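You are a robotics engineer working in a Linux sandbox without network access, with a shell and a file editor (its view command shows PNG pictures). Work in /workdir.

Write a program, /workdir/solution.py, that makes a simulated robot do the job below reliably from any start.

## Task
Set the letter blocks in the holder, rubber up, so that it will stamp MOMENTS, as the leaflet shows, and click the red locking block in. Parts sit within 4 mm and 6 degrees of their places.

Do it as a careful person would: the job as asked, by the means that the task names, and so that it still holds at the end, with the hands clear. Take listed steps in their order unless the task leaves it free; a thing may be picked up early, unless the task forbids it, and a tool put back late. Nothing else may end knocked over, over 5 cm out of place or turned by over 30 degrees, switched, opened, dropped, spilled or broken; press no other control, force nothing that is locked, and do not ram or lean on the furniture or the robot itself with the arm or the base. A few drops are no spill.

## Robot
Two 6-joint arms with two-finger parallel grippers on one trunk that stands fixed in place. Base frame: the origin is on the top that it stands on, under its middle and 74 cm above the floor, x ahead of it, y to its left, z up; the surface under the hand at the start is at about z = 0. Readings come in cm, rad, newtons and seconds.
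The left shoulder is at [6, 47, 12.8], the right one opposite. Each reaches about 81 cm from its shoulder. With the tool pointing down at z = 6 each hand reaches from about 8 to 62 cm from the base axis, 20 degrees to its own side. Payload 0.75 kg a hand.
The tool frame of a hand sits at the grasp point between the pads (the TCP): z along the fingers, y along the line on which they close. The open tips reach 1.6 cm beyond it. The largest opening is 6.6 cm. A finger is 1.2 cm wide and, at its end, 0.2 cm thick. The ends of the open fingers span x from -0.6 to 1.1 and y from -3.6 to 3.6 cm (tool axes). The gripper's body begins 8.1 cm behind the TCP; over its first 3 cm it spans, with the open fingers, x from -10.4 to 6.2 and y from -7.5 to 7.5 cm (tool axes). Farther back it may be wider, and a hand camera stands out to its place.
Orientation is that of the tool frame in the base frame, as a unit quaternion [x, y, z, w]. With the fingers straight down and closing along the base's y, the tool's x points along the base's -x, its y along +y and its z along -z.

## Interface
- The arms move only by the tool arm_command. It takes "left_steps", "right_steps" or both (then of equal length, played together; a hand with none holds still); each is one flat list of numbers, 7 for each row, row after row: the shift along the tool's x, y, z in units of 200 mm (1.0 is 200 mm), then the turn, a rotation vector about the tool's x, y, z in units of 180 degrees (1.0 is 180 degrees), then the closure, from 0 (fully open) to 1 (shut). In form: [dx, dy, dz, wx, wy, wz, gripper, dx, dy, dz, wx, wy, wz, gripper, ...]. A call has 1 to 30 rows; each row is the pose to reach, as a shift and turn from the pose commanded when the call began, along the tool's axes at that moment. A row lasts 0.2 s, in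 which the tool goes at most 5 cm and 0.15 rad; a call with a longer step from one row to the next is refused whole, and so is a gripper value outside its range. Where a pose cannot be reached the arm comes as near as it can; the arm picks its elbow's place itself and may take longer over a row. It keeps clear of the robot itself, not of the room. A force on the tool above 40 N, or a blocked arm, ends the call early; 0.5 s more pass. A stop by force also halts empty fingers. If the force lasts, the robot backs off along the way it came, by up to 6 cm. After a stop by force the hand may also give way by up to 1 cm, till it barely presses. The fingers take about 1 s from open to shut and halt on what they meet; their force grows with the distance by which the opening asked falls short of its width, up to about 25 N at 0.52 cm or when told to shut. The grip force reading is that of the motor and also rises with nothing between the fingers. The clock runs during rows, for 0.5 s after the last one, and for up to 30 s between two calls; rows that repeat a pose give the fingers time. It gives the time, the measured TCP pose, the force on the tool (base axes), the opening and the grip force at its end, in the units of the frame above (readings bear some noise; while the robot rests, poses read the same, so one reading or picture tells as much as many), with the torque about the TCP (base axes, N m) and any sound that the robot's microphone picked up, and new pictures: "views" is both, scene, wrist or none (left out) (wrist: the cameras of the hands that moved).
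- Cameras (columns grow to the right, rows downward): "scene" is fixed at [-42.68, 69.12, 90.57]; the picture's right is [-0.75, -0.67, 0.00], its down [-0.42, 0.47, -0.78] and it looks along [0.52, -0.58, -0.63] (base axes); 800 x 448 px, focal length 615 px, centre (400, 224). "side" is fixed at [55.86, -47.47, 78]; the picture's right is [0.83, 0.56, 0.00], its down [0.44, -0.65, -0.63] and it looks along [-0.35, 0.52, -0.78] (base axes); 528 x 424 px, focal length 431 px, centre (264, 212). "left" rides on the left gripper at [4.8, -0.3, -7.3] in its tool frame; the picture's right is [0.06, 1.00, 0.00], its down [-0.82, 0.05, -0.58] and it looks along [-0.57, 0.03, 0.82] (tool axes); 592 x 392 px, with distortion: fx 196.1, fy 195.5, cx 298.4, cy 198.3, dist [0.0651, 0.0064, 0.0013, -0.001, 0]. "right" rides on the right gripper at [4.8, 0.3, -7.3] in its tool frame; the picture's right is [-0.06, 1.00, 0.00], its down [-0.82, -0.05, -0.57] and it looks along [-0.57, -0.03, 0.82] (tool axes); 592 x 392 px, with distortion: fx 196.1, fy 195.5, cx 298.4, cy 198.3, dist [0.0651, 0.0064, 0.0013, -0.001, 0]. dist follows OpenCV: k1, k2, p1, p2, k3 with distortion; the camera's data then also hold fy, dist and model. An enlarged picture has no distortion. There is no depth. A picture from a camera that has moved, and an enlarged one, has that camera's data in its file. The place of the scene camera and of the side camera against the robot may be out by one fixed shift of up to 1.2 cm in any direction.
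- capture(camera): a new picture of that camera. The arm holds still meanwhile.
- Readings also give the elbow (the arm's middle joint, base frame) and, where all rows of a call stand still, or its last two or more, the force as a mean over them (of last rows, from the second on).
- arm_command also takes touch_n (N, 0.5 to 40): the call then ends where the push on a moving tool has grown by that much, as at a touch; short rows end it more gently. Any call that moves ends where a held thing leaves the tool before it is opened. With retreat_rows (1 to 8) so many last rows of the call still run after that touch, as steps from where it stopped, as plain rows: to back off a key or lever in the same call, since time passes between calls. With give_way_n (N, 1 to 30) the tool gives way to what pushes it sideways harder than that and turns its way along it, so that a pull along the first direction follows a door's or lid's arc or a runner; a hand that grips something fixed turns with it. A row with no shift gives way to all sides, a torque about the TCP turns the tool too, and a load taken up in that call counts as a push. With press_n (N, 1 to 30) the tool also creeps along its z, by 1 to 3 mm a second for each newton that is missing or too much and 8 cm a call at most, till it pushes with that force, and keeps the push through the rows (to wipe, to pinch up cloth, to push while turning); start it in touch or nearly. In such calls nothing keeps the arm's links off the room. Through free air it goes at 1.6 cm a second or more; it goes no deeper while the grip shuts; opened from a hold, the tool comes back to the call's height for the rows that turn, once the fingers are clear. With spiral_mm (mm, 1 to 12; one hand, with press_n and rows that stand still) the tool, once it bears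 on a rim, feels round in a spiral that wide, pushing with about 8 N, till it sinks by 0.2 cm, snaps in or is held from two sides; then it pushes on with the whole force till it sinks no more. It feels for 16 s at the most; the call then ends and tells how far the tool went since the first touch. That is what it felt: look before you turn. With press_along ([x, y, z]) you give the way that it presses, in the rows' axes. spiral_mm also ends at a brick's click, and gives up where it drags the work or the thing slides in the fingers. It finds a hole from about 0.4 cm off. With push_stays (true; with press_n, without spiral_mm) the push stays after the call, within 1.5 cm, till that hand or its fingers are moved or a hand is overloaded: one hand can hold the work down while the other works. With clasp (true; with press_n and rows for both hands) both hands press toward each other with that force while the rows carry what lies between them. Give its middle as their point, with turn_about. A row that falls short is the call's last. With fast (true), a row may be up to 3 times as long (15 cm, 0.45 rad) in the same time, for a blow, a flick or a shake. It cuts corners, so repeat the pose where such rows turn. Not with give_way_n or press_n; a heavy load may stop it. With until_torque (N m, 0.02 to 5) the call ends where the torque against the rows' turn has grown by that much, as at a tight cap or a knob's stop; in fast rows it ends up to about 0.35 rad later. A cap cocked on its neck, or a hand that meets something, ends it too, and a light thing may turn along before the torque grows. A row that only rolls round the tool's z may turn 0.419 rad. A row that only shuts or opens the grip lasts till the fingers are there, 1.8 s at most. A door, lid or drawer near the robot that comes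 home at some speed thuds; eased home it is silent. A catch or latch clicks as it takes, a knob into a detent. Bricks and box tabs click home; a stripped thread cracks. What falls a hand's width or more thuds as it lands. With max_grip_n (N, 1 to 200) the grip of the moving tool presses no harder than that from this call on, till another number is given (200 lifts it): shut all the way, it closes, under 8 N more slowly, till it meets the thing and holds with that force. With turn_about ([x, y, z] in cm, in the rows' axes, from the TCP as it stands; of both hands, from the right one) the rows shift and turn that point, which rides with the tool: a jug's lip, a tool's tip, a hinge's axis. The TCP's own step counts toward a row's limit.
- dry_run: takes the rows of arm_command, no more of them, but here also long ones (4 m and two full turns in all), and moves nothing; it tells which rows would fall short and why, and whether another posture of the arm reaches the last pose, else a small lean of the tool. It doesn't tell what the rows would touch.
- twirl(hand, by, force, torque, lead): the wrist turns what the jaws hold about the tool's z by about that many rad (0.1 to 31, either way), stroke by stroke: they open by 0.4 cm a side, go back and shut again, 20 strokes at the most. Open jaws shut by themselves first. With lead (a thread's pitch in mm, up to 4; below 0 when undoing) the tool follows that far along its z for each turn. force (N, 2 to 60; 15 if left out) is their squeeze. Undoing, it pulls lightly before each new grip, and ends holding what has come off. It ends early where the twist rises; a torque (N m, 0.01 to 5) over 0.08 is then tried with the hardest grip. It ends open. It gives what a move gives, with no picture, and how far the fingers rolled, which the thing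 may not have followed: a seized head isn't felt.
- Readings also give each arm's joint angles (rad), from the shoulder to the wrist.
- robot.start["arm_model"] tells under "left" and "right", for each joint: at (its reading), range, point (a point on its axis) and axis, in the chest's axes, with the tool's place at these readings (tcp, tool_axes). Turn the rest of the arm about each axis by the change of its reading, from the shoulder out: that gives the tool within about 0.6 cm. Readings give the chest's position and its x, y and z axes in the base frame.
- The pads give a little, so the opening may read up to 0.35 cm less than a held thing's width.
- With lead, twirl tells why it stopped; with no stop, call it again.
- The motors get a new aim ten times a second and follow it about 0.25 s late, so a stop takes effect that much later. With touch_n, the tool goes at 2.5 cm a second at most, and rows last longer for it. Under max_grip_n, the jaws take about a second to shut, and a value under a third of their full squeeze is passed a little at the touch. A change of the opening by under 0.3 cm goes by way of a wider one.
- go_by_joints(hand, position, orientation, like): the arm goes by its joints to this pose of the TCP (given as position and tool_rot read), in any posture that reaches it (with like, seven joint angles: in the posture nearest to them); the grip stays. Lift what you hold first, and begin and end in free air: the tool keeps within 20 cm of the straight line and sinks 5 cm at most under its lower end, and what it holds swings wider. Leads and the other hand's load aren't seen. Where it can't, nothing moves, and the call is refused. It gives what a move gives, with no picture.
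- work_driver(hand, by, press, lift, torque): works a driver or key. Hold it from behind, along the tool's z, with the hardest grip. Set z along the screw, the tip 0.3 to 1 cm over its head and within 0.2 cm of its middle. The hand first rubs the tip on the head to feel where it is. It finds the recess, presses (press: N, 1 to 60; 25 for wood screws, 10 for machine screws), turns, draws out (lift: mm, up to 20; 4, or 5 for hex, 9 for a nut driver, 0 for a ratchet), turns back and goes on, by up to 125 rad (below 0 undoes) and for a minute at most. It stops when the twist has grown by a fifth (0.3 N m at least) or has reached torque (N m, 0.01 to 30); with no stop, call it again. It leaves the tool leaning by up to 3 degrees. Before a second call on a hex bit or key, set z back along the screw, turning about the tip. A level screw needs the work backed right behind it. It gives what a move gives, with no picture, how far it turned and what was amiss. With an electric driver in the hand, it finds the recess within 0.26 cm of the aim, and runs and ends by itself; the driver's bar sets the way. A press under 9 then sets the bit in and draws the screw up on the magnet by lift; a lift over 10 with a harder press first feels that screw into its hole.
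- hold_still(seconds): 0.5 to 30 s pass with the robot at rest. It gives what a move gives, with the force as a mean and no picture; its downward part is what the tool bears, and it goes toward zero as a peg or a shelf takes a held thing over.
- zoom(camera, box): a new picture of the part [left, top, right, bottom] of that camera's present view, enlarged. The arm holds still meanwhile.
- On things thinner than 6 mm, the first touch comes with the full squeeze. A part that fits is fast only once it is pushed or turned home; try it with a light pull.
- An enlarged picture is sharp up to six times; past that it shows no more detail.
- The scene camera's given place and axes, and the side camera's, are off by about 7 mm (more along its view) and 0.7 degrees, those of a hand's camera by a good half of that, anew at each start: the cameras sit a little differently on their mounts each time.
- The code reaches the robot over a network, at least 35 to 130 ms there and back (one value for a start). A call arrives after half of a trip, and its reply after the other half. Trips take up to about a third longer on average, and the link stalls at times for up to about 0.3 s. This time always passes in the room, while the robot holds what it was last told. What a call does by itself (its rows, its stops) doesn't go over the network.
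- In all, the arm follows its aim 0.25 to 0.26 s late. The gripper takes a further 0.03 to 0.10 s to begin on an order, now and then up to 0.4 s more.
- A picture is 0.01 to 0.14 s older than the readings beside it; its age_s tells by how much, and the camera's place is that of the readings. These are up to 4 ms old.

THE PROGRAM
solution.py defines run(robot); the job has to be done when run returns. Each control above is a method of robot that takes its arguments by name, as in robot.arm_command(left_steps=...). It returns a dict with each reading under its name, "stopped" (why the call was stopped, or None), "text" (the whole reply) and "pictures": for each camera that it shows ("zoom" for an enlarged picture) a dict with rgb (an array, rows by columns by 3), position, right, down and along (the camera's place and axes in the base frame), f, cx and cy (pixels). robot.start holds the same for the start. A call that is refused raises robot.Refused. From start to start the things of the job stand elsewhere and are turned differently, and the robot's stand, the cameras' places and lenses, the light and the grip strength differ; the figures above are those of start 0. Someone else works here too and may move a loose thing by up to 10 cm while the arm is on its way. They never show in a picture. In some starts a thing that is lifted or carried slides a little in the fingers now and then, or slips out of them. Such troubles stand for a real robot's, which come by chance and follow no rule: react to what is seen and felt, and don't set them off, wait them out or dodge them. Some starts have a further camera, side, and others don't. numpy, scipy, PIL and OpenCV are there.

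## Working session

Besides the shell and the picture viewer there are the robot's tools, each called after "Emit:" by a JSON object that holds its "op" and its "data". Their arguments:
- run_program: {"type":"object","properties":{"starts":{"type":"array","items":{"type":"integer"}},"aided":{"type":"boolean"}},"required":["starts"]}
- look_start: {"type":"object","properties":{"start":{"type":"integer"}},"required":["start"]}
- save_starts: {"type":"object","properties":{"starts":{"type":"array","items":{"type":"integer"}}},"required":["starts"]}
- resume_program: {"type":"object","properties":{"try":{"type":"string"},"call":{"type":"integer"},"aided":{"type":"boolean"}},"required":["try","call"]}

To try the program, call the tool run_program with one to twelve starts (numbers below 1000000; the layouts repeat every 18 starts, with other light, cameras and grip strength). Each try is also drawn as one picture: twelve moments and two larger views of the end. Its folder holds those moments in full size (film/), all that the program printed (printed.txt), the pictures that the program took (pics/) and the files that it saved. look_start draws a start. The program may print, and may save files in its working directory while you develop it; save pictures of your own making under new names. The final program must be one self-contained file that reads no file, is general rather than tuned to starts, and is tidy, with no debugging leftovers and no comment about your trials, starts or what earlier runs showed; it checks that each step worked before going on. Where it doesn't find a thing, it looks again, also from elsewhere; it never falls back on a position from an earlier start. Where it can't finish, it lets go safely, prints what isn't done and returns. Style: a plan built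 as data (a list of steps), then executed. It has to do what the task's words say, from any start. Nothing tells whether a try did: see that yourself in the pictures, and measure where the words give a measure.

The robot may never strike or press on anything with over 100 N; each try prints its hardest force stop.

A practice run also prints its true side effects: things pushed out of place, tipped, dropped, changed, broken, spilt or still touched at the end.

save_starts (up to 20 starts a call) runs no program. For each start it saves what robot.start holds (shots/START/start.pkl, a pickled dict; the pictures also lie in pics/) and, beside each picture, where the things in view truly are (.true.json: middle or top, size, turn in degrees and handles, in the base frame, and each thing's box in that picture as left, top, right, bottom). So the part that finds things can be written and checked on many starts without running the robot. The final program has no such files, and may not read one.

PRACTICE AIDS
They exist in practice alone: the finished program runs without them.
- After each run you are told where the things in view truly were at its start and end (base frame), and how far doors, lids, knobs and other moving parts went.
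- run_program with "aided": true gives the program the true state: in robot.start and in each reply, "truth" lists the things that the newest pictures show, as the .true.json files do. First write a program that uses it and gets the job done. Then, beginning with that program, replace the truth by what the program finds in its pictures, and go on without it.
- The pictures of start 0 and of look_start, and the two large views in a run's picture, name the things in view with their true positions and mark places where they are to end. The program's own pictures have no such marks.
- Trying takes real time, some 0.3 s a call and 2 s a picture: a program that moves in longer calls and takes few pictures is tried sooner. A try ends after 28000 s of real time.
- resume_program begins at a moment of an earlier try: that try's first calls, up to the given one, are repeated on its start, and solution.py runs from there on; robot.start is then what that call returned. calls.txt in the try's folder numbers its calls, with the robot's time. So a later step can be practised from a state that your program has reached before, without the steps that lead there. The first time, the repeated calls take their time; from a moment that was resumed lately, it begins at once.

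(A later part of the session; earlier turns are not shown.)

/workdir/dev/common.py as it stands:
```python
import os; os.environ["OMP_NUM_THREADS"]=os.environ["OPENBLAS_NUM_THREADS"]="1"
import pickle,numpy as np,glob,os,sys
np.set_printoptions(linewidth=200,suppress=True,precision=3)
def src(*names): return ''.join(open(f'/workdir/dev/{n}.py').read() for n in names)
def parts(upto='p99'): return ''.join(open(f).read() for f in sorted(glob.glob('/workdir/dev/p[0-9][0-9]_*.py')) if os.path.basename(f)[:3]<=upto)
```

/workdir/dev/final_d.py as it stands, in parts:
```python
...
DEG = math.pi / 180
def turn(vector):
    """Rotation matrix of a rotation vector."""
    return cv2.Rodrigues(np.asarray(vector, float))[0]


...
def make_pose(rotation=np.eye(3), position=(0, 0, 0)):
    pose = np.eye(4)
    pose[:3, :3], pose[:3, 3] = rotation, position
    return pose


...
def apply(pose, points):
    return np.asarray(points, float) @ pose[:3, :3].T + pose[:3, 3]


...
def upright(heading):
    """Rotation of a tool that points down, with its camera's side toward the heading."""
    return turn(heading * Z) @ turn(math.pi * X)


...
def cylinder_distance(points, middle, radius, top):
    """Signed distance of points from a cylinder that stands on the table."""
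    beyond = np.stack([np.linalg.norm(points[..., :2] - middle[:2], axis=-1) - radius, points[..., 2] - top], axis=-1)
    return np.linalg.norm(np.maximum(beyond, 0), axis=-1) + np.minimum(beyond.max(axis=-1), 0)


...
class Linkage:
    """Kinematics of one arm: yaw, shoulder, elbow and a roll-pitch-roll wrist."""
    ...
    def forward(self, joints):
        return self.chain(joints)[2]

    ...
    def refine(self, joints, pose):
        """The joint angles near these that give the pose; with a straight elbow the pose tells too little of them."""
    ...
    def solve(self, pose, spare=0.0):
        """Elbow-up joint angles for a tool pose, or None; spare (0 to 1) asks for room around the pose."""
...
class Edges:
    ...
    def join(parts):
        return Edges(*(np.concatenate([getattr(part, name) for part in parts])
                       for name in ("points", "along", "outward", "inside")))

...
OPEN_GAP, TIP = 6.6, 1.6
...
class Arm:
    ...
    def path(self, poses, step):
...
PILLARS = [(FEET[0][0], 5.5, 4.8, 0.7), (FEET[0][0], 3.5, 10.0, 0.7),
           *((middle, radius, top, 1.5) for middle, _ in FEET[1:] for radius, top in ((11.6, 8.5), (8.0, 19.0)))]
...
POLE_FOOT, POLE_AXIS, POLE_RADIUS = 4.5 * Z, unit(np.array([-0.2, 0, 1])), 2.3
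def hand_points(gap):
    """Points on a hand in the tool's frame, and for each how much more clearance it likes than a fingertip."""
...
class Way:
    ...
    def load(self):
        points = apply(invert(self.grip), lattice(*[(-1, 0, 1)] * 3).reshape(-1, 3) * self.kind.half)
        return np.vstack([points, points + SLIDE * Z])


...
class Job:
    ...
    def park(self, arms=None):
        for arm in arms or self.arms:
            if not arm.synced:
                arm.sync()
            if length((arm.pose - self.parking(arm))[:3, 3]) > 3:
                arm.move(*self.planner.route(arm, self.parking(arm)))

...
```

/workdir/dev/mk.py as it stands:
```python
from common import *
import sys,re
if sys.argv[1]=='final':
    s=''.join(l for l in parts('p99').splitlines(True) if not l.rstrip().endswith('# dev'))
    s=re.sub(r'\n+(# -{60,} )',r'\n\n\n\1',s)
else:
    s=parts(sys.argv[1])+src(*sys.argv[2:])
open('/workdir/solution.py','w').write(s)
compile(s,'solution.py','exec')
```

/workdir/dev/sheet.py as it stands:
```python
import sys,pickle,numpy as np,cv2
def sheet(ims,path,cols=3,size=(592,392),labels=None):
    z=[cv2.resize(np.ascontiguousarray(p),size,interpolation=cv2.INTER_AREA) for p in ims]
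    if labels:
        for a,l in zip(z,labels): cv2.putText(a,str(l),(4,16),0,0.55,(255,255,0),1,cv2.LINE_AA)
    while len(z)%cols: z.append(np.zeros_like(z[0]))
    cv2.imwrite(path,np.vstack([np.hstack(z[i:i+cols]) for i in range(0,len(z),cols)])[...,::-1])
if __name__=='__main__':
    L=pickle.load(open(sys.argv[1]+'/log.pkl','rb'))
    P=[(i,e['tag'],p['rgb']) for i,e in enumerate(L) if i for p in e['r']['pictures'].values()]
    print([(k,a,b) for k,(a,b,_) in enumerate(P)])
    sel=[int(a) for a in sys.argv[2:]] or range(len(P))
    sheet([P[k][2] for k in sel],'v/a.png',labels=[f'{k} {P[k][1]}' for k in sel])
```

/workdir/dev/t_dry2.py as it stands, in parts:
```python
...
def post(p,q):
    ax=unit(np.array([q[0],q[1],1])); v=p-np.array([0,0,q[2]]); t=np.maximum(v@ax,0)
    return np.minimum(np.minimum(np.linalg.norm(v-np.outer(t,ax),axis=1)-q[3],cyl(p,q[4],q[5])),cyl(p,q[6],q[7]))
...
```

```bash
cd /workdir/dev; cp final_d.py ../solution.py; tail -32 ../runs/052_start1041/notes.txt | cut -c1-220; cat > t_call.py <<'E'
from common import *
np.set_printoptions(linewidth=200, suppress=True, precision=2)
log=pickle.load(open(f'../runs/{sys.argv[1]}/log.pkl','rb'))
for i in range(int(sys.argv[2]),int(sys.argv[3])):
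    n,a,r=log[i]
    if not isinstance(r,dict): print(i,n,r); continue
    if n in('zoom','capture'): continue
    h='right' if 'right_steps' in a or a.get('hand')=='right' else 'left'
    print(i,n,h,len(a.get(h+'_steps',[]))//7,r[h+'_position'],np.array(r[h+'_joint angles']),r[h+'_finger_gap'],r[h+'_wrist_force'],r['stopped'])
    if 'out of reach' in r['text'] and len(sys.argv)>4: print(r['text'][:900])
E
timeout 100 python t_call.py 052_start1041 208 221 t
```

```text
[195] settle 0.6 0.11 0.2 -0.05
[196] settle 0.6 0.05 0.1 -0.01
[196] entry [ 0.03  0.02 -0.03  0.04 -0.02 -0.1 ] [-0.5  3.3  0.1]
[197] in [ 2.04 -0.05  3.58] [3.6 0.1 0.5] [1.3 1.2 0.9]
[198] down [2.08 0.05 3.29] [-0.9  3.1  0.4]
[199] home [0.01 0.07 0.16] [0.  0.2 0.1] [-1.8  8.2  2.7]
[203] holder 0.73 129 [0.02 0.   0.02] [-0.  -0.1 -0. ]
[203] seated M 1.56 0.64 [-0.06  0.02  0.08] [-0.4 -1.9 -0.1]
[206] examine E right [ 3.4 -7.8  1.4] [(E, 1.41, 0.81, 0, [0, 0, 1]), (E, 1.41, 0.81, 0, [0, 0, 1])]
[206] way E right 0.6 18 [ 26.2 -13.6]
[210] follow 1.3 0.84 [ 0.4 -0.5 -0.3] [ 0.1 -0.4 -0.4]
[211] settle 1.5 0.2 4.9 0.12
[212] settle 0.7 0.06 0.2 0.02
[213] follow 1.35 0.82 [0.05 0.03 0.07] [-0.1  0.5 -0. ]
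[214] settle 1.5 0.08 2.1 -0.07
[215] follow 1.4 0.82 [ 0.03 -0.    0.02] [-1.2  0.1 -0. ]
[216] settle 1.5 0.2 0.1 0.12
[217] took 2.08 [-0.01  0.09 -0.18]
[218] PRINT set E in slot 4: the right arm was stopped: out of reach
[219] PRINT set E in slot 4: the right arm was stopped: out of reach
[220] PRINT set E in slot 4: the right arm was stopped: out of reach
[221] PRINT set E in slot 4: the right arm was stopped: out of reach
[222] PRINT set E in slot 4: the right arm was stopped: out of reach
[223] PRINT set E in slot 4: the right arm was stopped: out of reach
[224] PRINT set E in slot 4: the right arm was stopped: out of reach
[225] PRINT set E in slot 4: the right arm was stopped: out of reach
[226] PRINT set E in slot 4: the right arm was stopped: out of reach
[227] PRINT set E in slot 4: the right arm was stopped: out of reach
[228] PRINT let go: the right arm was stopped: out of reach
[229] PRINT let go: the right arm was stopped: out of reach
[230] PRINT let go: the right arm was stopped: out of reach
[230] PRINT Not done: set E in slot 4; set N in slot 5; set T in slot 6; set S in slot 7; check the letters; click the red locking block in; check the whole row; take the hands clear
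208 arm_command right 2 [1.54, -9.26, 9.85] [ 1.72 -0.04  0.    2.12 -0.09  0.7  -2.86] 4.4 [-0.6, 0.4, -0.9] None
209 arm_command right 4 [1.53, -9.25, 9.87] [ 1.72 -0.04  0.    2.12 -0.09  0.7  -2.86] 3.61 [0.2, 0.9, -0.7] None
211 arm_command right 9 [2.13, -8.1, 5.16] [ 1.7   0.08  0.    2.16 -0.12  0.54 -2.83] 3.61 [0.0, -1.2, -0.4] None
212 arm_command right 5 [2.09, -8.17, 4.99] [ 1.7   0.08  0.    2.16 -0.11  0.54 -2.83] 3.61 [0.2, -0.9, -1.3] None
214 arm_command right 7 [2.16, -7.43, 2.89] [ 1.69  0.15  0.    2.15 -0.1   0.48 -2.85] 3.61 [-0.8, -2.2, 0.0] None
216 arm_command right 5 [2.22, -7.44, 2.76] [ 1.69  0.16  0.    2.13 -0.1   0.51 -2.86] 3.61 [-0.9, -1.0, -0.5] None
217 arm_command right 7 [2.22, -7.34, 2.79] [ 1.69  0.16  0.    2.13 -0.09  0.51 -2.85] 2.08 [-0.4, 0.1, 0.4] None
218 arm_command right 10 [2.22, -7.43, 2.76] [ 1.69  0.16  0.    2.13 -0.09  0.51 -2.86] 2.08 [-0.8, -0.8, -1.6] None
time_s: 415.2
left_position: [27.25, 44.86, 22.2]
left_tool_rot: [0.689, 0.724, 0.024, -0.015]
left_wrist_force: [0.0, 0.4, 0.1]
left_ft_torque: [0.0, -0.02, 0.0]
left_finger_gap: 4.39
left_finger_force: 0.1
left_joint angles: [0.154, -0.485, 0.0, 2.056, -0.058, 1.569, -1.367]
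left_elbow: [-2.61, 48.52, 41.84]
right_position: [2.22, -7.43, 2.76]
right_tool_rot: [0.729, 0.663, 0.116, -0.123]
right_wrist_force: [-0.8, -0.8, -1.6]
right_ft_torque: [0.12, 0.03, -0.03]
right_finger_gap: 2.08
right_finger_force: 32.3
right_joint angles: [1.689, 0.161, 0.0, 2.135, -0.094, 0.511, -2.857]
right_elbow: [4.6, -36.63, 41.42]
right hand out of reach, approached as far as the arm can: row 1 (row 1: the arm would meet the robot's body; short by 1.5 cm and 0.017 rad)
right joints allow a turn about the tool's z of: [0.0, -0.175]
chest position: [-0.01, 0.01, 12.81]
chest axes: [[1.0, 0.0, 0.0], [0.0, 1.
219 arm_command right 10 [2.22, -7.41, 2.78] [ 1.69  0.16  0.    2.13 -0.09  0.51 -2.85] 2.08 [0.3, -1.5, -1.4] None
time_s: 416.0
left_position: [27.25, 44.86, 22.2]
left_tool_rot: [0.689, 0.724, 0.024, -0.015]
left_wrist_force: [-0.5, -0.1, -0.2]
left_ft_torque: [-0.04, 0.04, -0.02]
left_finger_gap: 4.39
left_finger_force: 0.0
left_joint angles: [0.154, -0.485, 0.0, 2.056, -0.058, 1.569, -1.367]
left_elbow: [-2.61, 48.52, 41.84]
right_position: [2.22, -7.41, 2.78]
right_tool_rot: [0.729, 0.663, 0.116, -0.123]
right_wrist_force: [0.3, -1.5, -1.4]
right_ft_torque: [0.1, 0.02, 0.01]
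right_finger_gap: 2.08
right_finger_force: 32.7
right_joint angles: [1.689, 0.161, 0.0, 2.135, -0.094, 0.511, -2.855]
right_elbow: [4.6, -36.63, 41.42]
right hand out of reach, approached as far as the arm can: row 1 (row 1: the arm would meet the robot's body; short by 2.8 cm and 0.035 rad)
right joints allow a turn about the tool's z of: [0.0, -0.175]
chest position: [-0.01, 0.01, 12.81]
chest axes: [[1.0, 0.0, 0.0], [0.0,
220 arm_command right 10 [2.22, -7.39, 2.8] [ 1.69  0.16  0.    2.13 -0.09  0.51 -2.85] 2.08 [-0.1, -0.1, -2.0] None
time_s: 416.8
left_position: [27.25, 44.86, 22.2]
left_tool_rot: [0.689, 0.724, 0.024, -0.015]
left_wrist_force: [0.4, -0.5, -0.3]
left_ft_torque: [-0.01, 0.0, 0.01]
left_finger_gap: 4.39
left_finger_force: 0.0
left_joint angles: [0.154, -0.485, 0.0, 2.056, -0.058, 1.569, -1.367]
left_elbow: [-2.61, 48.52, 41.84]
right_position: [2.22, -7.39, 2.8]
right_tool_rot: [0.729, 0.663, 0.117, -0.123]
right_wrist_force: [-0.1, -0.1, -2.0]
right_ft_torque: [0.07, 0.0, 0.02]
right_finger_gap: 2.08
right_finger_force: 32.9
right_joint angles: [1.689, 0.161, 0.0, 2.133, -0.094, 0.511, -2.855]
right_elbow: [4.6, -36.63, 41.42]
right hand out of reach, approached as far as the arm can: row 1 (row 1: the arm would meet the robot's body; short by 2.9 cm and 0.035 rad)
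right joints allow a turn about the tool's z of: [0.0, -0.175]
chest position: [-0.01, 0.01, 12.81]
chest axes: [[1.0, 0.0, 0.0], [0.0, 1.
```

```bash
cd /workdir; cat > solution.py <<'E'
import numpy as np, re
from scipy.spatial.transform import Rotation
def run(robot):
    s=robot.start
    R=Rotation.from_quat(s['right_tool_rot']).as_matrix()
    print(s['right_position'],np.round(R,2).tolist())
    first=True
    for name,d in [('up',(0,0,1)),('back',-R[:,2]),('-y',(0,-1,0)),('+y',(0,1,0)),('+x',(1,0,0)),('-x',(-1,0,0)),('up-y',(0,-0.3,1)),('up-y2',(0,-0.6,1)),('up+x',(0.3,0,1)),('up+x2',(0.6,0,1)),('up-x',(-0.3,0,1)),('down',(0,0,-0.2))]:
        rows=[]
        for k in (0.1,0.2,0.4,0.7,1,1.5,2,3,4,5,7):
            rows+=[*(R.T@np.array(d)*k/20),0,0,0,1]
        r=robot.dry_run(right_steps=[float(v) for v in rows])
        if first: print({k:v for k,v in r.items() if k!='pictures'}); first=False
        print(name,r['text'][:260].replace('\n',' | '))
E
```

```text
(no output)
```

Emit:
{"op": "resume_program", "data": {"try": "052_start1041", "call": 217, "aided": true}}

```text
start 1041: the program ran to its end; ended at 415 s after 12 calls; force stops 0; side effects: set e3 is still touched; picture: runs/053_start1041/film.png
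truly, at the start (base frame, cm): pink letter block middle [35.3, -4.5, 1.7], turned 62.0 degrees; yellow letter block middle [34.3, -19.1, 1.8], turned 84.0 degrees; pink letter block middle [31.5, 4.7, 2.0], turned -117.0 degrees; green letter block middle [3.4, -7.7, 1.4], turned -4.0 degrees; blue letter block middle [17.3, 14.9, 2.0], turned -34.0 degrees; orange letter block middle [15.3, -27.6, 2.0], turned -174.0 degrees; white letter block middle [7.5, -14.3, 2.0], turned -26.0 degrees; red locking block middle [3.5, 12.2, 1.0], turned -151.0 degrees; title stamp leaflet middle [48.3, -0.2, 13.3], turned -91.0 degrees; grey letter block middle [20.0, -21.0, 2.0], turned -78.0 degrees; purple letter block middle [26.0, 2.5, 2.0], turned -95.0 degrees; blue project board middle [20.0, -1.0, 0.7], turned -90.0 degrees; letter stamp holder middle [15.5, -1.0, 1.8], turned -90.0 degrees
truly, at the end (base frame, cm): pink letter block middle [15.4, -9.8, 3.2], turned -90.0 degrees; yellow letter block middle [15.4, -6.9, 3.2], turned -90.0 degrees; pink letter block middle [15.4, -3.9, 3.2], turned -90.0 degrees; green letter block middle [3.4, -7.7, 1.5], turned -4.0 degrees; blue letter block middle [17.3, 14.9, 2.0], turned -34.0 degrees; orange letter block middle [15.3, -27.6, 2.0], turned -174.0 degrees; white letter block middle [7.5, -14.3, 2.0], turned -26.0 degrees; red locking block middle [3.5, 12.2, 1.0], turned -151.0 degrees; letter stamp holder middle [15.4, -1.1, 1.8], turned -90.0 degrees; blue project board middle [20.0, -1.0, 0.7], turned -90.0 degrees; grey letter block middle [20.0, -21.0, 2.0], turned -78.0 degrees; purple letter block middle [26.0, 2.5, 2.0], turned -95.0 degrees
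[2.22, -7.34, 2.79] [[0.09, 1.0, 0.01], [0.94, -0.09, 0.34], [0.34, -0.03, -0.94]]
{'stopped': None, 'text': 'every row is in reach', 'every row is in reach': '', 'truth': [{'name': 'pink letter block', 'centre': [15.4, -9.8, 3.2], 'size': [3.1, 3.0, 2.8], 'yaw': -90.0, 'tilt': 0, 'foot_top_z': [1.8, 4.7]}, {'name': 'yellow letter block', 'centre': [15.4, -6.9, 3.2], 'size': [2.7, 3.0, 2.8], 'yaw': -90.0, 'tilt': 0, 'foot_top_z': [1.8, 4.7]}, {'name': 'pink letter block', 'centre': [15.4, -3.9, 3.2], 'size': [3.1, 3.0, 2.8], 'yaw': -90.0, 'tilt': 0, 'foot_top_z': [1.8, 4.7]}, {'name': 'green letter block', 'centre': [3.4, -7.7, 1.5], 'size': [2.2, 3.0, 2.8], 'yaw': -4.0, 'tilt': 0, 'foot_top_z': [0.0, 2.9]}, {'name': 'blue letter block', 'centre': [17.3, 14.9, 2.0], 'size': [2.5, 3.0, 2.8], 'yaw': -34.0, 'tilt': 0, 'foot_top_z': [0.6, 3.5]}, {'name': 'orange letter block', 'centre': [15.3, -27.6, 2.0], 'size': [2.4, 3.0, 2.8], 'yaw': -174.0, 'tilt': 0, 'foot_top_z': [0.6, 3.5]}, {'name': 'white letter block', 'centre': [7.5, -14.3, 2.0], 'size': [2.0, 3.0, 2.8], 'yaw': -26.0, 'tilt': 0, 'foot_top_z': [0.6, 3.5]}, {'name': 'red locking block', 'centre': [3.5, 12.2, 1.0], 'size': [2.0, 3.0, 2.5], 'yaw': -151.0, 'tilt': 90, 'foot_top_z': [0.0, 2.0]}, {'name': 'letter stamp holder', 'centre': [15.4, -1.1, 1.8], 'size': [22.8, 5.5, 2.3], 'yaw': -90.0, 'tilt': 0, 'foot_top_z': [0.6, 2.9]}, {'name': 'blue project board', 'centre': [20.0, -1.0, 0.7], 'size': [64.0, 27.0, 1.4], 'yaw': -90.0, 'tilt': 0, 'foot_top_z': [0.0, 1.4]}, {'name': 'grey letter block', 'centre': [20.0, -21.0, 2.0], 'size': [2.4, 3.0, 2.8], 'yaw': -78.0, 'tilt': 0, 'foot_top_z': [0.6, 3.5]}, {'name': 'purple letter block', 'centre': [26.0, 2.5, 2.0], 'size': [2.8, 3.0, 2.8], 'yaw': -95.0, 'tilt': 0, 'foot_top_z':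 [0.6, 3.5]}]}
up every row is in reach
back every row is in reach
-y every row is in reach
+y right hand would fall short: row 4, 5, 6, 7, 8, 9, 10, 11 (row 4: the arm would meet the robot's body; short by 0.5 cm and 0.0 rad; no clear posture reaches the last pose from here)
+x right hand would fall short: row 11 (row 11: joint 6 at its end (1 is at the shoulder); short by 2.2 cm and 0.017 rad; another posture of the arm reaches the last pose)
-x every row is in reach
up-y every row is in reach
up-y2 every row is in reach
up+x every row is in reach
up+x2 every row is in reach
up-x every row is in reach
down every row is in reach
```

```bash
cd /workdir; cp dev/final_d.py solution.py; cd runs; python - <<'E'
import glob,re
for s in (1038,1039,1043,1045,1042,1041):
    L=[l.split() for l in open(f'051_start{s}/calls.txt')]
    caps=[int(l[0]) for l in L if l[3]=='capture']
    starts=[c for i,c in enumerate(caps) if i==0 or c-caps[i-1]>6]
    n=0; out=[]
    for l in L:
        if l[3] in('capture','zoom'):
            n+=1
            if int(l[0]) in starts: out.append((int(l[0]),n))
    print(s,out, sorted(glob.glob(f'051_start{s}/pics/*.png'))[:6])
    for c,n in out[1:]:
        print('   ',c,' '.join(l[3][0]+l[1] for l in L[c-14:c]))
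E
python - <<'E'
import pickle
s=pickle.load(open('/workdir/shots/2007/start.pkl','rb')); print(s['arm_model']['right']['range'])
E
```

```text
1038 [(6, 1), (51, 17), (82, 30), (180, 63)] ['051_start1038/pics/000_left.png', '051_start1038/pics/000_right.png', '051_start1038/pics/000_scene.png', '051_start1038/pics/000_side.png', '051_start1038/pics/008_left.png', '051_start1038/pics/010_left.png']
    51 a75.2 a77.6 a84.2 z84.3 a87.9 a89.9 z90.0 a92.0 a93.8 a95.6 a97.8 a100.8 a102.6 c102.7
    82 c127.0 a129.9 c129.9 a142.1 z142.2 a145.2 a147.2 z147.3 a149.8 z149.9 a152.2 a155.2 a157.0 c157.1
    180 a307.2 a309.0 a311.0 a313.1 a314.9 z315.0 a317.1 a319.0 a320.6 a322.8 a327.4 a329.2 a331.0 c331.3
1039 [(6, 1), (279, 70)] ['051_start1039/pics/000_left.png', '051_start1039/pics/000_right.png', '051_start1039/pics/000_scene.png', '051_start1039/pics/000_side.png', '051_start1039/pics/008_left.png', '051_start1039/pics/010_left.png']
    279 a545.9 a548.2 a550.0 z550.1 a552.2 a553.8 a555.5 a557.3 a560.3 a562.6 a567.1 a569.1 a571.0 c571.1
1043 [(6, 1), (129, 34), (228, 61)] ['051_start1043/pics/000_left.png', '051_start1043/pics/000_right.png', '051_start1043/pics/000_scene.png', '051_start1043/pics/000_side.png', '051_start1043/pics/008_left.png', '051_start1043/pics/010_left.png']
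    129 a226.9 a228.8 a230.8 z230.9 a237.7 a240.9 a243.9 z244.0 a250.1 z250.2 a255.7 a257.5 a259.3 c259.4
    228 z417.4 a421.7 a425.8 z425.9 a430.4 a434.7 z434.8 a437.3 a439.0 a440.6 a442.7 a447.0 a448.8 c448.9
1045 [(6, 1), (200, 54)] ['051_start1045/pics/000_left.png', '051_start1045/pics/000_right.png', '051_start1045/pics/000_scene.png', '051_start1045/pics/000_side.png', '051_start1045/pics/008_left.png', '051_start1045/pics/010_left.png']
    200 a377.3 a381.5 a383.5 a385.3 a386.9 a388.6 a390.6 z390.7 a394.4 z394.5 a398.8 a400.8 a402.6 c402.8
1042 [(6, 1), (176, 49)] ['051_start1042/pics/000_left.png', '051_start1042/pics/000_right.png', '051_start1042/pics/000_scene.png', '051_start1042/pics/000_side.png', '051_start1042/pics/008_left.png', '051_start1042/pics/010_left.png']
    176 a318.7 z318.8 a323.4 a326.2 z326.2 a330.5 z330.6 a333.1 z333.1 a335.2 a339.0 a341.2 a343.0 c343.0
1041 [(6, 1), (112, 33), (211, 62), (281, 83)] ['051_start1041/pics/000_left.png', '051_start1041/pics/000_right.png', '051_start1041/pics/000_scene.png', '051_start1041/pics/000_side.png', '051_start1041/pics/008_left.png', '051_start1041/pics/010_left.png']
    112 z187.8 a189.7 z189.7 a192.2 a194.6 a200.4 z200.5 a202.7 a205.3 a207.1 g207.9 a211.9 a213.7 c213.7
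    211 a367.7 z367.8 a369.9 a373.2 a375.2 z375.3 a377.2 a379.0 a380.8 a382.9 a387.1 a388.9 a390.7 c390.8
    281 a500.3 a501.3 a503.5 z503.5 a506.2 z506.3 a507.5 a509.9 g510.7 a517.3 a518.7 a520.7 a522.4 c522.5
[[-3.05433, 3.05433], [-1.81514, 1.22173], [0.0, 0.0], [0.03491, 3.10669], [-3.05433, 3.05433], [-1.8326, 2.19911], [-3.05433, 3.05433]]
```

```bash
cd /workdir/runs; ls 051_start1039/pics | grep png | sed -n '68,76p' | tr '\n' ' '; ls 051_start1038/pics | grep png | sed -n '62,68p'| tr '\n' ' '; ls 051_start1043/pics | grep png | sed -n '60,66p'| tr '\n' ' '; cd ../dev; python - <<'E'
import sys,glob,cv2
sys.path.insert(0,'/workdir/dev')
from sheet import sheet
F=[]
for s,a in ((1039,70),(1038,63),(1043,61)):
    P=sorted(glob.glob(f'/workdir/runs/051_start{s}/pics/*.png')); F+=P[a:a+3]
sheet([cv2.imread(f)[...,::-1] for f in F],'/workdir/v/a.png',cols=3,size=(444,294),labels=[f.split('/')[-3][-4:]+' '+f.split('/')[-1][:-4] for f in F])
E
```

```text
291_zoom.png 293_zoom.png 297_zoom.png 299_zoom.png 305_zoom.png 312_zoom.png 322_left.png 324_left.png 326_left.png 186_zoom.png 188_zoom.png 191_zoom.png 197_zoom.png 204_zoom.png 213_left.png 215_left.png 237_zoom.png 239_zoom.png 252_zoom.png 255_zoom.png 259_zoom.png 266_left.png 268_left.png 
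```

View /workdir/v/a.png

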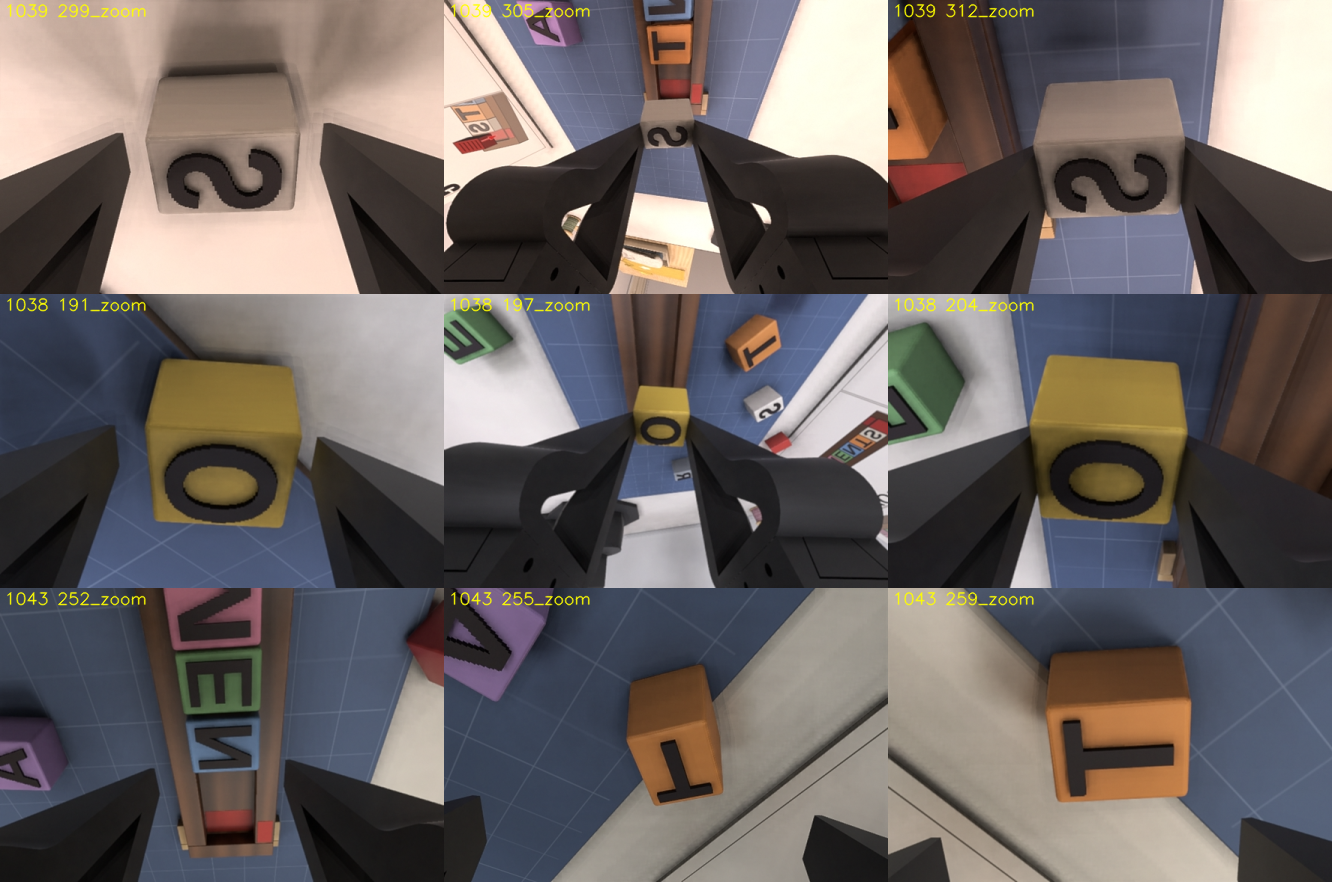

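```bash
cd /workdir/runs; python - <<'E'
import glob,numpy as np
R=[]
for f in glob.glob('*/notes.txt'):
    if int(f[:3])<39: continue
    prev=[]
    for l in open(f):
        w=l.split()
        if len(w)>5 and w[1]=='settle':
            R.append((f[:14],w[0],*map(float,w[2:6])))
A=np.array([r[2:] for r in R]); print(len(A))
for lw in (1.5,0.7,0.6):
    m=A[:,0]==lw; print(lw,m.sum(),np.percentile(A[m,3],[50,90,99,100]).round(2))
for r in sorted(R,key=lambda r:-r[5]/r[2])[:16]: print(r)
E
sed -n '262,279p' 051_start1039/calls.txt | tr '\n' ';'; echo; sed -n '163,180p' 051_start1038/calls.txt | tr '\n' ';'; echo;  sed -n '219,228p' 051_start1043/calls.txt | tr '\n' ';'
```

```text
896
1.5 467 [0.   0.14 0.36 0.44]
0.7 219 [0.03 0.21 0.42 0.49]
0.6 210 [0.05 0.2  0.45 0.58]
('039_start1031/', '[44]', 0.6, 0.59, 0.6, 0.58)
('052_start1038/', '[97]', 0.6, 0.51, 0.5, 0.5)
('039_start1036/', '[96]', 0.6, 0.45, 0.5, 0.45)
('039_start1031/', '[43]', 0.6, 0.58, 0.4, 0.43)
('039_start1036/', '[95]', 0.7, 0.5, 0.9, 0.49)
('050_start1029/', '[97]', 0.6, 0.5, 0.4, 0.42)
('039_start1031/', '[42]', 0.6, 0.43, 0.5, 0.41)
('052_start1038/', '[96]', 0.7, 0.5, 0.5, 0.47)
('050_start1029/', '[98]', 0.6, 0.37, 0.5, 0.37)
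('052_start1039/', '[263]', 0.7, 0.53, 0.4, 0.42)
('050_start1029/', '[96]', 0.7, 0.42, 0.6, 0.4)
('052_start1038/', '[156]', 0.6, 0.34, 0.4, 0.33)
('039_start1036/', '[100]', 0.7, 0.38, 0.6, 0.38)
('052_start1038/', '[157]', 0.6, 0.32, 0.3, 0.32)
('052_start1038/', '[158]', 0.6, 0.32, 0.3, 0.31)
('039_start1031/', '[68]', 0.6, 0.3, 0.3, 0.3)
262 539.7 s arm_command;263 539.8 s zoom;264 542.3 s arm_command;265 543.9 s arm_command;266 545.9 s arm_command;267 548.2 s arm_command;268 550.0 s arm_command;269 550.1 s zoom;270 552.2 s arm_command;271 553.8 s arm_command;272 555.5 s arm_command;273 557.3 s arm_command;274 560.3 s arm_command;275 562.6 s arm_command;276 567.1 s arm_command;277 569.1 s arm_command;278 571.0 s arm_command;279 571.1 s capture;
163 296.1 s arm_command;164 298.6 s arm_command;165 304.8 s arm_command;166 304.9 s zoom;167 307.2 s arm_command;168 309.0 s arm_command;169 311.0 s arm_command;170 313.1 s arm_command;171 314.9 s arm_command;172 315.0 s zoom;173 317.1 s arm_command;174 319.0 s arm_command;175 320.6 s arm_command;176 322.8 s arm_command;177 327.4 s arm_command;178 329.2 s arm_command;179 331.0 s arm_command;180 331.3 s capture;
219 430.4 s arm_command;220 434.7 s arm_command;221 434.8 s zoom;222 437.3 s arm_command;223 439.0 s arm_command;224 440.6 s arm_command;225 442.7 s arm_command;226 447.0 s arm_command;227 448.8 s arm_command;228 448.9 s capture;
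```

```bash
cd /workdir/dev; sed -n '/^\[8[89]\]/p;/^\[9[0-9]\]/p;/^\[10[0-3]\]/p' ../runs/052_start1038/notes.txt | cut -c1-150; cat > t_lagx.py <<'E'
from common import *
exec(parts('p99'))
np.set_printoptions(linewidth=200, suppress=True, precision=1)
log=pickle.load(open(f'../runs/{sys.argv[1]}/log.pkl','rb'))
s=log[0][2]
L={h:Linkage(s['arm_model'][h],np.array(s['chest position'])) for h in('left','right')}
P=lambda r,h: make_pose(Rotation.from_quat(r[h+'_tool_rot']).as_matrix(), r[h+'_position'])
cmd={h:P(s,h) for h in L}; J={}
for i,(n,a,r) in enumerate(log[:int(sys.argv[3])]):
    if not isinstance(r,dict) or n not in('arm_command','go_by_joints'): continue
    h='right' if 'right_steps' in a or a.get('hand')=='right' else 'left'
    if n=='go_by_joints': rows=[make_pose(Rotation.from_quat(a['orientation']).as_matrix(),a['position'])]
    else: rows=[cmd[h]@make_pose(turn(w[3:6]*math.pi),w[:3]*20) for w in np.reshape(a[h+'_steps'],(-1,7))]
    cmd[h]=rows[-1] if not r['stopped'] else P(r,h)
    j=L[h].refine(np.delete(r[h+'_joint angles'],2),P(r,h))
    if i>=int(sys.argv[2]):
        c=L[h].refine(j,rows[-2 if len(rows)>1 else -1]); e=L[h].refine(j,rows[-1])
        print(i,h,len(rows),'moved',(j-J[h])[:5]*1000,'lag',(j-c)[:5]*1000,'eased',(j-e)[:3]*1000,np.array(r[h+'_position']))
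    J[h]=j
E
timeout 100 python t_lagx.py 052_start1038 88 104
```

```text
[89] examine M left [35.3  4.2  1.9] [(M, 1.9, 0.67, 1, [0, 0, 1]), (M, 1.91, 0.66, 1, [0, 0, 1])]
[89] way M right 0.9 11 None
[92] follow 1.77 0.65 [ 0.34 -0.26 -0.03] [-0.5 -1.1 -0.7]
[93] settle 1.5 0.17 4.5 -0.15
[94] follow 1.73 0.65 [-0.01  0.08 -0.03] [-0.1  0.3 -0.1]
[95] settle 1.5 0.47 2.1 -0.42
[96] settle 0.7 0.5 0.5 0.47
[97] settle 0.6 0.51 0.5 0.5
[98] settle 0.6 0.26 0.5 0.25
[99] settle 0.6 0.36 0.3 -0.35
[100] follow 1.7 0.64 [0.02 0.03 0.04] [ 0.  -0.4  0.1]
[101] settle 1.5 0.2 0.3 0.18
[102] settle 0.7 0.18 0.2 0.17
[103] took 2.88 [0.11 0.05 0.16]
88 left 11 moved [-344.6 -368.3  575.3  -35.9 -164.6] lag [ 2.4 31.5  1.8 -3.8  4.7] eased [ 0.2 26.7  6.4] [34.6  5.  10.1]
90 left 17 moved [-826.  -973.8  731.6    0.1  341.9] lag [-0.8 13.3 11.  -3.2 -6.5] eased [-3.1  7.9  6.5] [27.3 43.5 22.3]
91 right 27 moved [  995.4  1304.4 -1324.5  -164.9   -72.9] lag [-0.1 -0.5 26.3  1.4 -8.9] eased [ 1.7  7.1 21.3] [33.5  3.6 10.6]
93 right 9 moved [ -17.9   44.3   68.2  -22.2 -107.3] lag [1.7 8.2 2.4 4.3 5.9] eased [-0.  15.8  7.5] [35.   3.5  6.1]
95 right 7 moved [ -6.4  35.9  14.3   0.7 -45.2] lag [ 3.  14.   2.7  1.4  6.3] eased [ 1.4 21.5  9.3] [35.4  3.5  3.6]
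96 right 5 moved [-0.3  2.2 -2.6 -1.2 -1.8] lag [ 3.1 34.9 -1.4  0.2  6.3] eased [ 1.5 27.5  5.5] [35.5  3.6  3.6]
97 right 5 moved [-0.4 -1.2  2.5 -0.  -1.4] lag [ 2.9 40.6 -1.  -1.5  5.7] eased [ 1.3 30.9  6.2] [35.5  3.6  3.6]
98 right 5 moved [ -1.  -14.5  19.2   1.9 -13.3] lag [ 0.4 30.5 17.1 -0.3 -7.3] eased [ 0.4 19.4 24.5] [35.5  3.5  3.8]
99 right 5 moved [  0.2   0.7 -20.7  -1.2  14.5] lag [-1.2  8.4 14.3  2.5 -1.1] eased [ 0.5 19.2  7.7] [35.6  3.7  4.4]
101 right 5 moved [ 0.8  0.7  4.9 -6.8 -5.9] lag [-2.9 10.1  1.2  2.3  2.7] eased [-1.1 21.2  6.9] [35.6  3.6  4.3]
102 right 5 moved [ 0.8 -1.1  2.1  1.  -3. ] lag [-2.8 20.1  2.   1.4  0. ] eased [-0.8 20.1  8.1] [35.6  3.7  4.3]
103 right 7 moved [ 0.5  0.9 -1.8 -2.7  1.9] lag [-0.3 21.   6.2 -1.3 -0. ] eased [-0.3 21.   6.2] [35.6  3.7  4.3]
```

```bash
cd /workdir/dev; grep -h " way " ../runs/05[02]*/notes.txt | awk '$5>2' ; grep -n "way\|PRINT" ../runs/052_start1045/notes.txt; sed -n 1,8p ../runs/052_start1045/notes.txt | cut -c1-330; cat t_plan2.py; cat t_cov.py
```

```text
[27] way M right 2.7 24 None
[243] way red right 2.8 36 [14.1 18.1]
[60] way O right 2.9 12 None
[27] way M right 2.6 15 [ 26.2 -28.3]
[219] way S right 2.4 30 [24.2 14. ]
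4:[30] PRINT set M in slot 1: M is not in sight
7:[55] way M right 0.0 1 None
31:[84] way O left 0.4 24 None
57:[113] way M left 0.2 6 None
79:[137] way E right 0.0 0 None
104:[165] way N left 0.5 13 None
130:[193] way T right 1.6 7 None
154:[219] way S right 2.4 30 [24.2 14. ]
166:[240] way S left 0.0 1 None
206:[278] way red left 0.4 12 [18.9 19.8]
228:[311] way red left 0.8 42 [23.9 16.8]
241:[333] way red left 0.0 1 None
275:[365] PRINT Done: the row stamps MOMENTS and is locked.
[25] survey [0.76 0.79 0.8  0.81 0.78 0.81 0.73 0.72 0.76 0.77] [15.48 -0.97 -1.57] A:1.55[26  3] M:1.34[22 24] T:1.30[ 22 -40] E:1.00[ 25 -11] O:0.98[ 5 17] N:0.94[13 31] M:0.85[  5 -24] red:0.73[36 13] S:0.73[ 13 -35] R:0.48[ 20 -21] R:0.45[  9 -36] R:0.44[ 16 -40] R:0.37[ 17 -44] R:0.28[17 44] R:0.27[ 17 -47] R:0.25[17 48]
[27] examine M right [  5.4 -24.2   1.4] []
[30] examine M right [  5.4 -24.2   1.4] []
[30] PRINT set M in slot 1: M is not in sight
[53] survey [0.77 0.81 0.8  0.78 0.79 0.76 0.82 0.79 0.75 0.75] [15.47 -0.99 -1.57] A:1.60[26  3] M:1.35[22 24] M:1.29[  2 -18] T:1.29[ 22 -40] N:1.01[13 31] E:1.00[ 25 -11] O:0.98[ 5 17] red:0.73[36 13] R:0.59[ 20 -21] S:0.34[ 13 -35] R:0.30[17 44]
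[55] examine M right [  1.8 -17.9   1.4] [(M, 1.82, 0.66, 1, [0, 0, 1]), (M, 1.81, 0.66, 0, [0, 0, 1])]
[55] way M right 0.0 1 None
[59] follow 1.88 0.6 [ 0.57 -0.35 -0.04] [-1.  -0.1 -0.1]
from t_plan import *
rng=np.random.default_rng(0)
for n in map(int,sys.argv[1:]):
    arms,cal,T=layout(n); base=cal.state[:3].copy(); res={}
    for rep in range(6):
        cal.state[:3]=base+rng.normal(size=3)*[.4,.4,.01]
        sc=Scene(cal); sc.surveyed=True; P=Planner(arms,sc); off=np.r_[cal.state[:2]-base[:2],0]
        sc.spots=[Spot({KINDS[NAMES[t['name'].split()[0]]]:(1,nudged(shifted(truthpose(t,cal.holder()),off),rng.normal(size=6)*[.3,.3,.1,.02,.02,.04]))}) for t in T]
        for slot,name in enumerate(ROW):
            k=KINDS[name]; spot=[s for s in sc.spots if k in s.guesses][0]
            try: w=P.choose(k,spot.best[2],spot,slot); c=f"{w.cost:.1f}"+('' if w.rest is None else '>')
            except Setback: c='FAIL'
            res.setdefault((slot,name),[]).append(c)
            sc.spots.remove(spot); sc.seated[slot]=sc.seat(slot)
    print(n,{k:v for k,v in res.items() if any(c=='FAIL' or float(c.strip('>'))>2.5 for c in v)},flush=True)
from sv import *
start=pickle.load(open('/workdir/shots/0/start.pkl','rb'))
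arms=[Arm(Stub(start),n) for n in('left','right')]
cal=Calibration(arms); cal.state[:3]=(15,-1,-math.pi/2); scene=Scene(cal); scene.surveyed=True
crowd=scene.gauge(OPEN_GAP)
points = lattice(np.arange(-4, 53, 1.), np.arange(-48, 48.1, 1.), 2.2)[:, :, 0]
ok=np.ones(points.shape[:2],bool)
for m,r,_ in PILLARS: ok&=np.linalg.norm(points[...,:2]-m,axis=-1)>r+1.5
ok&=~((points[...,0]<0)&(abs(points[...,1])<9))
def weight(v):
    x,y,z,h,l=v
    for arm in arms[::-1]:
        tool=make_pose(turn(l*DEG*Y)@upright(arm.side*h*DEG),(x,arm.side*y,z))
        if arm.linkage.solve(tool,1) is None or crowd(tool)>0: return None
    p=arm.lens; p.pose=tool@arm.mount; p.fingers=finger_screen(p,tool,OPEN_GAP); p.boxes=[(make_pose(position=(0, 0, 4)), np.array([3.5, 3.5, 6]))]
    seen=p.sees(points); ray=points-p.eye
    w=cv2.blur(np.float32(seen),(3,3))**2*seen*np.clip(-unit(ray)[...,2]-0.5,0,1)/np.sum(ray**2,axis=-1)
    return np.maximum(w,w[:,::-1])
rng=np.random.default_rng(int(sys.argv[1]))
C=[];W=[]
for _ in range(4000):
    v=(rng.integers(16,32),rng.integers(0,44),rng.integers(21,26),rng.integers(10,27)*5,rng.integers(-3,4)*5)
    w=weight(v)
    if w is not None: C.append(tuple(map(int,v)));W.append(w[ok])
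W=np.array(W)*1e4
def score(m): return np.mean(1/(m+0.3)**2,axis=-1)
old=[weight(v) for v in [(24, 40, 24, 90, 0), (27, 27, 24, 70, 8), (21, 14, 24, 105, -6), (24, 2, 23, 90, 0)]]
print([o is None for o in old]); m=np.max([o[ok]*1e4 for o in old if o is not None],axis=0); print('old',score(m),np.percentile(m,[0,1,5,25,50]))
for n in (5,):
    best=None
    for rep in range(6):
        S=list(rng.integers(len(C),size=n))
        for it in range(5):
            for k in range(n):
                rest=W[[s for j,s in enumerate(S) if j!=k]].max(axis=0)
                S[k]=int(np.argmin(score(np.maximum(W,rest))))
        m=W[S].max(axis=0)
        if best is None or score(m)<best[0]: best=(score(m),np.percentile(m,[0,1,5,25,50]),sorted([C[s] for s in S],key=lambda v:-v[1]))
    print(n,*best)
```

```bash
cd /workdir/dev; cat > xl3.py <<'E'

def note(*a, **k):
    pass


def run(robot):
    import pickle, re
    job = Job(robot)
    job.park()
    rng = np.random.default_rng(1)
    out = []
    for arm in job.arms:
        n = 0
        while n < 200:
            bearing = rng.uniform(-20, 110) * DEG * arm.side
            d = np.array([math.cos(bearing), math.sin(bearing), 0])
            R = upright(rng.uniform(0, 360) * DEG) @ turn(rng.uniform(-45, 45) * DEG * Y)
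            z = rng.choice([2.5, 2.5, 3.5, 6, 10])
            poses = [make_pose(R, r * d + z * Z) for r in np.arange(18, 5, -0.5)]
            J = [arm.linkage.solve(p, 0.4) for p in poses]
            if any(j is None for j in J):
                continue
            up = make_pose(R, 22 * d + 14 * Z)
            mid = arm.linkage.solve(up, 0.4)
            if mid is None:
                continue
            lead = [arm.linkage.forward(arm.joints + s * (mid - arm.joints)) for s in (0.33, 0.66, 1)]
            n += 1
            arm.closure = 0.4
            text = robot.dry_run(**arm.rows(lead + poses))["text"]
            m = re.search(r"\(row (\d+): ([^;]*)", text)
            out.append((arm.name, poses, int(m[1]) - 4 if m else None, m[2] if m else ""))
    pickle.dump(out, open("post.pkl", "wb"))
E
python mk.py p99 xl3
```

```text
(no output)
```

Emit:
{"op": "run_program", "data": {"starts": [15], "aided": true}}

```text
start 15: the program ran to its end; ended at 64 s after 404 calls; force stops 0; side effects: none; picture: runs/054_start15/film.png
truly, at the start (base frame, cm): pink letter block middle [35.3, -4.5, 1.7], turned 62.0 degrees; yellow letter block middle [34.3, -19.1, 1.8], turned 84.0 degrees; pink letter block middle [31.5, 4.7, 2.0], turned -117.0 degrees; green letter block middle [3.4, -7.7, 1.4], turned -4.0 degrees; blue letter block middle [17.3, 14.9, 2.0], turned -34.0 degrees; orange letter block middle [15.3, -27.6, 2.0], turned -174.0 degrees; white letter block middle [7.5, -14.3, 2.0], turned -26.0 degrees; red locking block middle [3.5, 12.2, 1.0], turned -151.0 degrees; purple letter block middle [26.0, 2.5, 2.0], turned -95.0 degrees; grey letter block middle [20.0, -21.0, 2.0], turned -78.0 degrees; title stamp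 leaflet middle [48.3, -0.2, 13.3], turned -91.0 degrees; blue project board middle [20.0, -1.0, 0.7], turned -90.0 degrees; letter stamp holder middle [15.5, -1.0, 1.8], turned -90.0 degrees
truly, at the end (base frame, cm): pink letter block middle [35.3, -4.5, 1.7], turned 62.0 degrees; yellow letter block middle [34.3, -19.1, 1.8], turned 84.0 degrees; pink letter block middle [31.5, 4.7, 2.0], turned -117.0 degrees; green letter block middle [3.4, -7.7, 1.4], turned -4.0 degrees; blue letter block middle [17.3, 14.9, 2.0], turned -34.0 degrees; orange letter block middle [15.3, -27.6, 2.0], turned -174.0 degrees; white letter block middle [7.5, -14.3, 2.0], turned -26.0 degrees; red locking block middle [3.5, 12.2, 1.0], turned -151.0 degrees; grey letter block middle [20.0, -21.0, 2.0], turned -78.0 degrees; green twine spool middle [51.5, 54.0, 2.5], turned 90.0 degrees; pink twine spool middle [52.5, -55.0, 2.5], turned 90.0 degrees; folded cream baby top middle [30.2, 73.6, 3.4], turned -89.0 degrees; folded blue baby top middle [30.4, 73.8, 1.4], turned -91.0 degrees; cream keepsake tray middle [30.2, 74.0, 1.3], turned -90.0 degrees
```

```bash
cd /workdir/dev; cp final_d.py ../solution.py; cat > t_post.py <<'E'
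from common import *
exec(parts('p99'))
np.set_printoptions(linewidth=200, suppress=True, precision=1)
out=pickle.load(open('../runs/054_start15/post.pkl','rb'))
from collections import Counter
print(Counter((o[3][:40],o[2] is not None and o[2]<0) for o in out))
pts,lik=hand_points(0.6*OPEN_GAP)
def rooms(tool):
    p=apply(tool,pts)
    return np.array([cylinder_distance(p,*PILLARS[0][:3]),cylinder_distance(p,*PILLARS[1][:3]),np.linalg.norm(np.cross(p-POLE_FOOT,POLE_AXIS),axis=1)-POLE_RADIUS]),p
rows=[]
for name,poses,k,why in out:
    if k is None or k<1 or 'body' not in why: continue
    tool=poses[k]; r,p=rooms(tool); i,j=np.unravel_index(r.argmin(),r.shape)
    rows.append((r.min(),i,pts[j],p[j],tool[:3,3]))
R=np.array([r[0] for r in rows]); print(len(R),np.percentile(R,[0,10,25,50,75,90,100]))
for i in range(3):
    for lab,m in (('finger',lambda q:q[2]>-5.5),('cam',lambda q:q[2]<-5.5 and q[0]>3.9),('rail',lambda q:-12<q[2]<-5.5 and abs(q[0])<3.1),('box',lambda q:q[0]<-4),('arm',lambda q:q[2]<-13.5)):
        v=[r[0] for r in rows if r[1]==i and m(r[2])]
        if v: print(i,lab,len(v),np.percentile(v,[0,25,50,75,100]))
for r in sorted(rows,key=lambda r:-r[0])[:12]: print(round(r[0],1),*r[1:])
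E
timeout 100 python t_post.py
```

```text
Counter({("the arm would meet the robot's body", False): 375, ('', False): 24, ('joint 6 at its end (1 is at the shoulder', True): 1})
368 [-2.2 -1.4 -0.9 -0.4  0.2  0.6  1. ]
0 finger 102 [-1.8 -0.4  0.1  0.6  1. ]
0 box 3 [-0.8 -0.6 -0.5 -0.4 -0.2]
1 finger 26 [-0.7 -0.1  0.3  0.4  0.7]
1 cam 20 [-1.8 -1.3 -1.  -0.7 -0.5]
1 rail 58 [-1.6 -0.8 -0.3  0.1  0.6]
1 box 13 [-1.3 -1.  -0.9 -0.6  0.1]
2 cam 8 [-1.5 -1.1 -0.9 -0.7 -0.2]
2 rail 92 [-2.  -1.2 -0.6 -0.2  0.7]
2 box 26 [-1.3 -1.  -0.6 -0.2  0.6]
2 arm 20 [-2.2 -1.7 -1.5 -1.2 -0.6]
1.0 0 [ 1.7  3.5 -1.8] [ 2.1 -6.1  4.9] [ 4.3 -9.   2.5]
0.9 0 [ 1.7  3.5 -1.8] [ 4.2 -4.8  4.9] [ 6.7 -7.4  2.5]
0.9 0 [ 0.  -4.2 -3.4] [6.1 0.5 5.4] [ 9.7 -2.3  2.5]
0.8 0 [ 1.3  3.1 -0.6] [0.9 6.3 4.7] [1.5 9.4 3.5]
0.8 0 [-1.7 -3.5 -1.8] [ 6.3 -1.   4.8] [ 9.9 -1.   2.5]
0.8 0 [ 1.7  3.5 -1.8] [3.1 5.5 4.8] [5.2 8.5 2.5]
0.8 0 [ 0.  -3.5 -1.8] [ 6.2 -0.5  5.2] [ 9.2 -2.5  3.5]
0.8 0 [ 1.7  3.5 -1.8] [ 6.1 -1.7  4.6] [10.  -0.2  3.5]
0.8 0 [-1.3  3.1 -0.6] [ 4.8 -4.   4.6] [ 7.2 -6.2  3.5]
0.8 0 [ 1.7  3.5 -1.8] [ 1.9 -6.   4.7] [ 2.9 -9.6  2.5]
0.8 0 [ 1.3  3.1 -0.6] [-0.5  6.2  4.8] [1.  8.9 3.5]
0.7 0 [ 0.  -3.5 -1.8] [-2.  -5.9  4.9] [-0.8 -9.5  3.5]
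```

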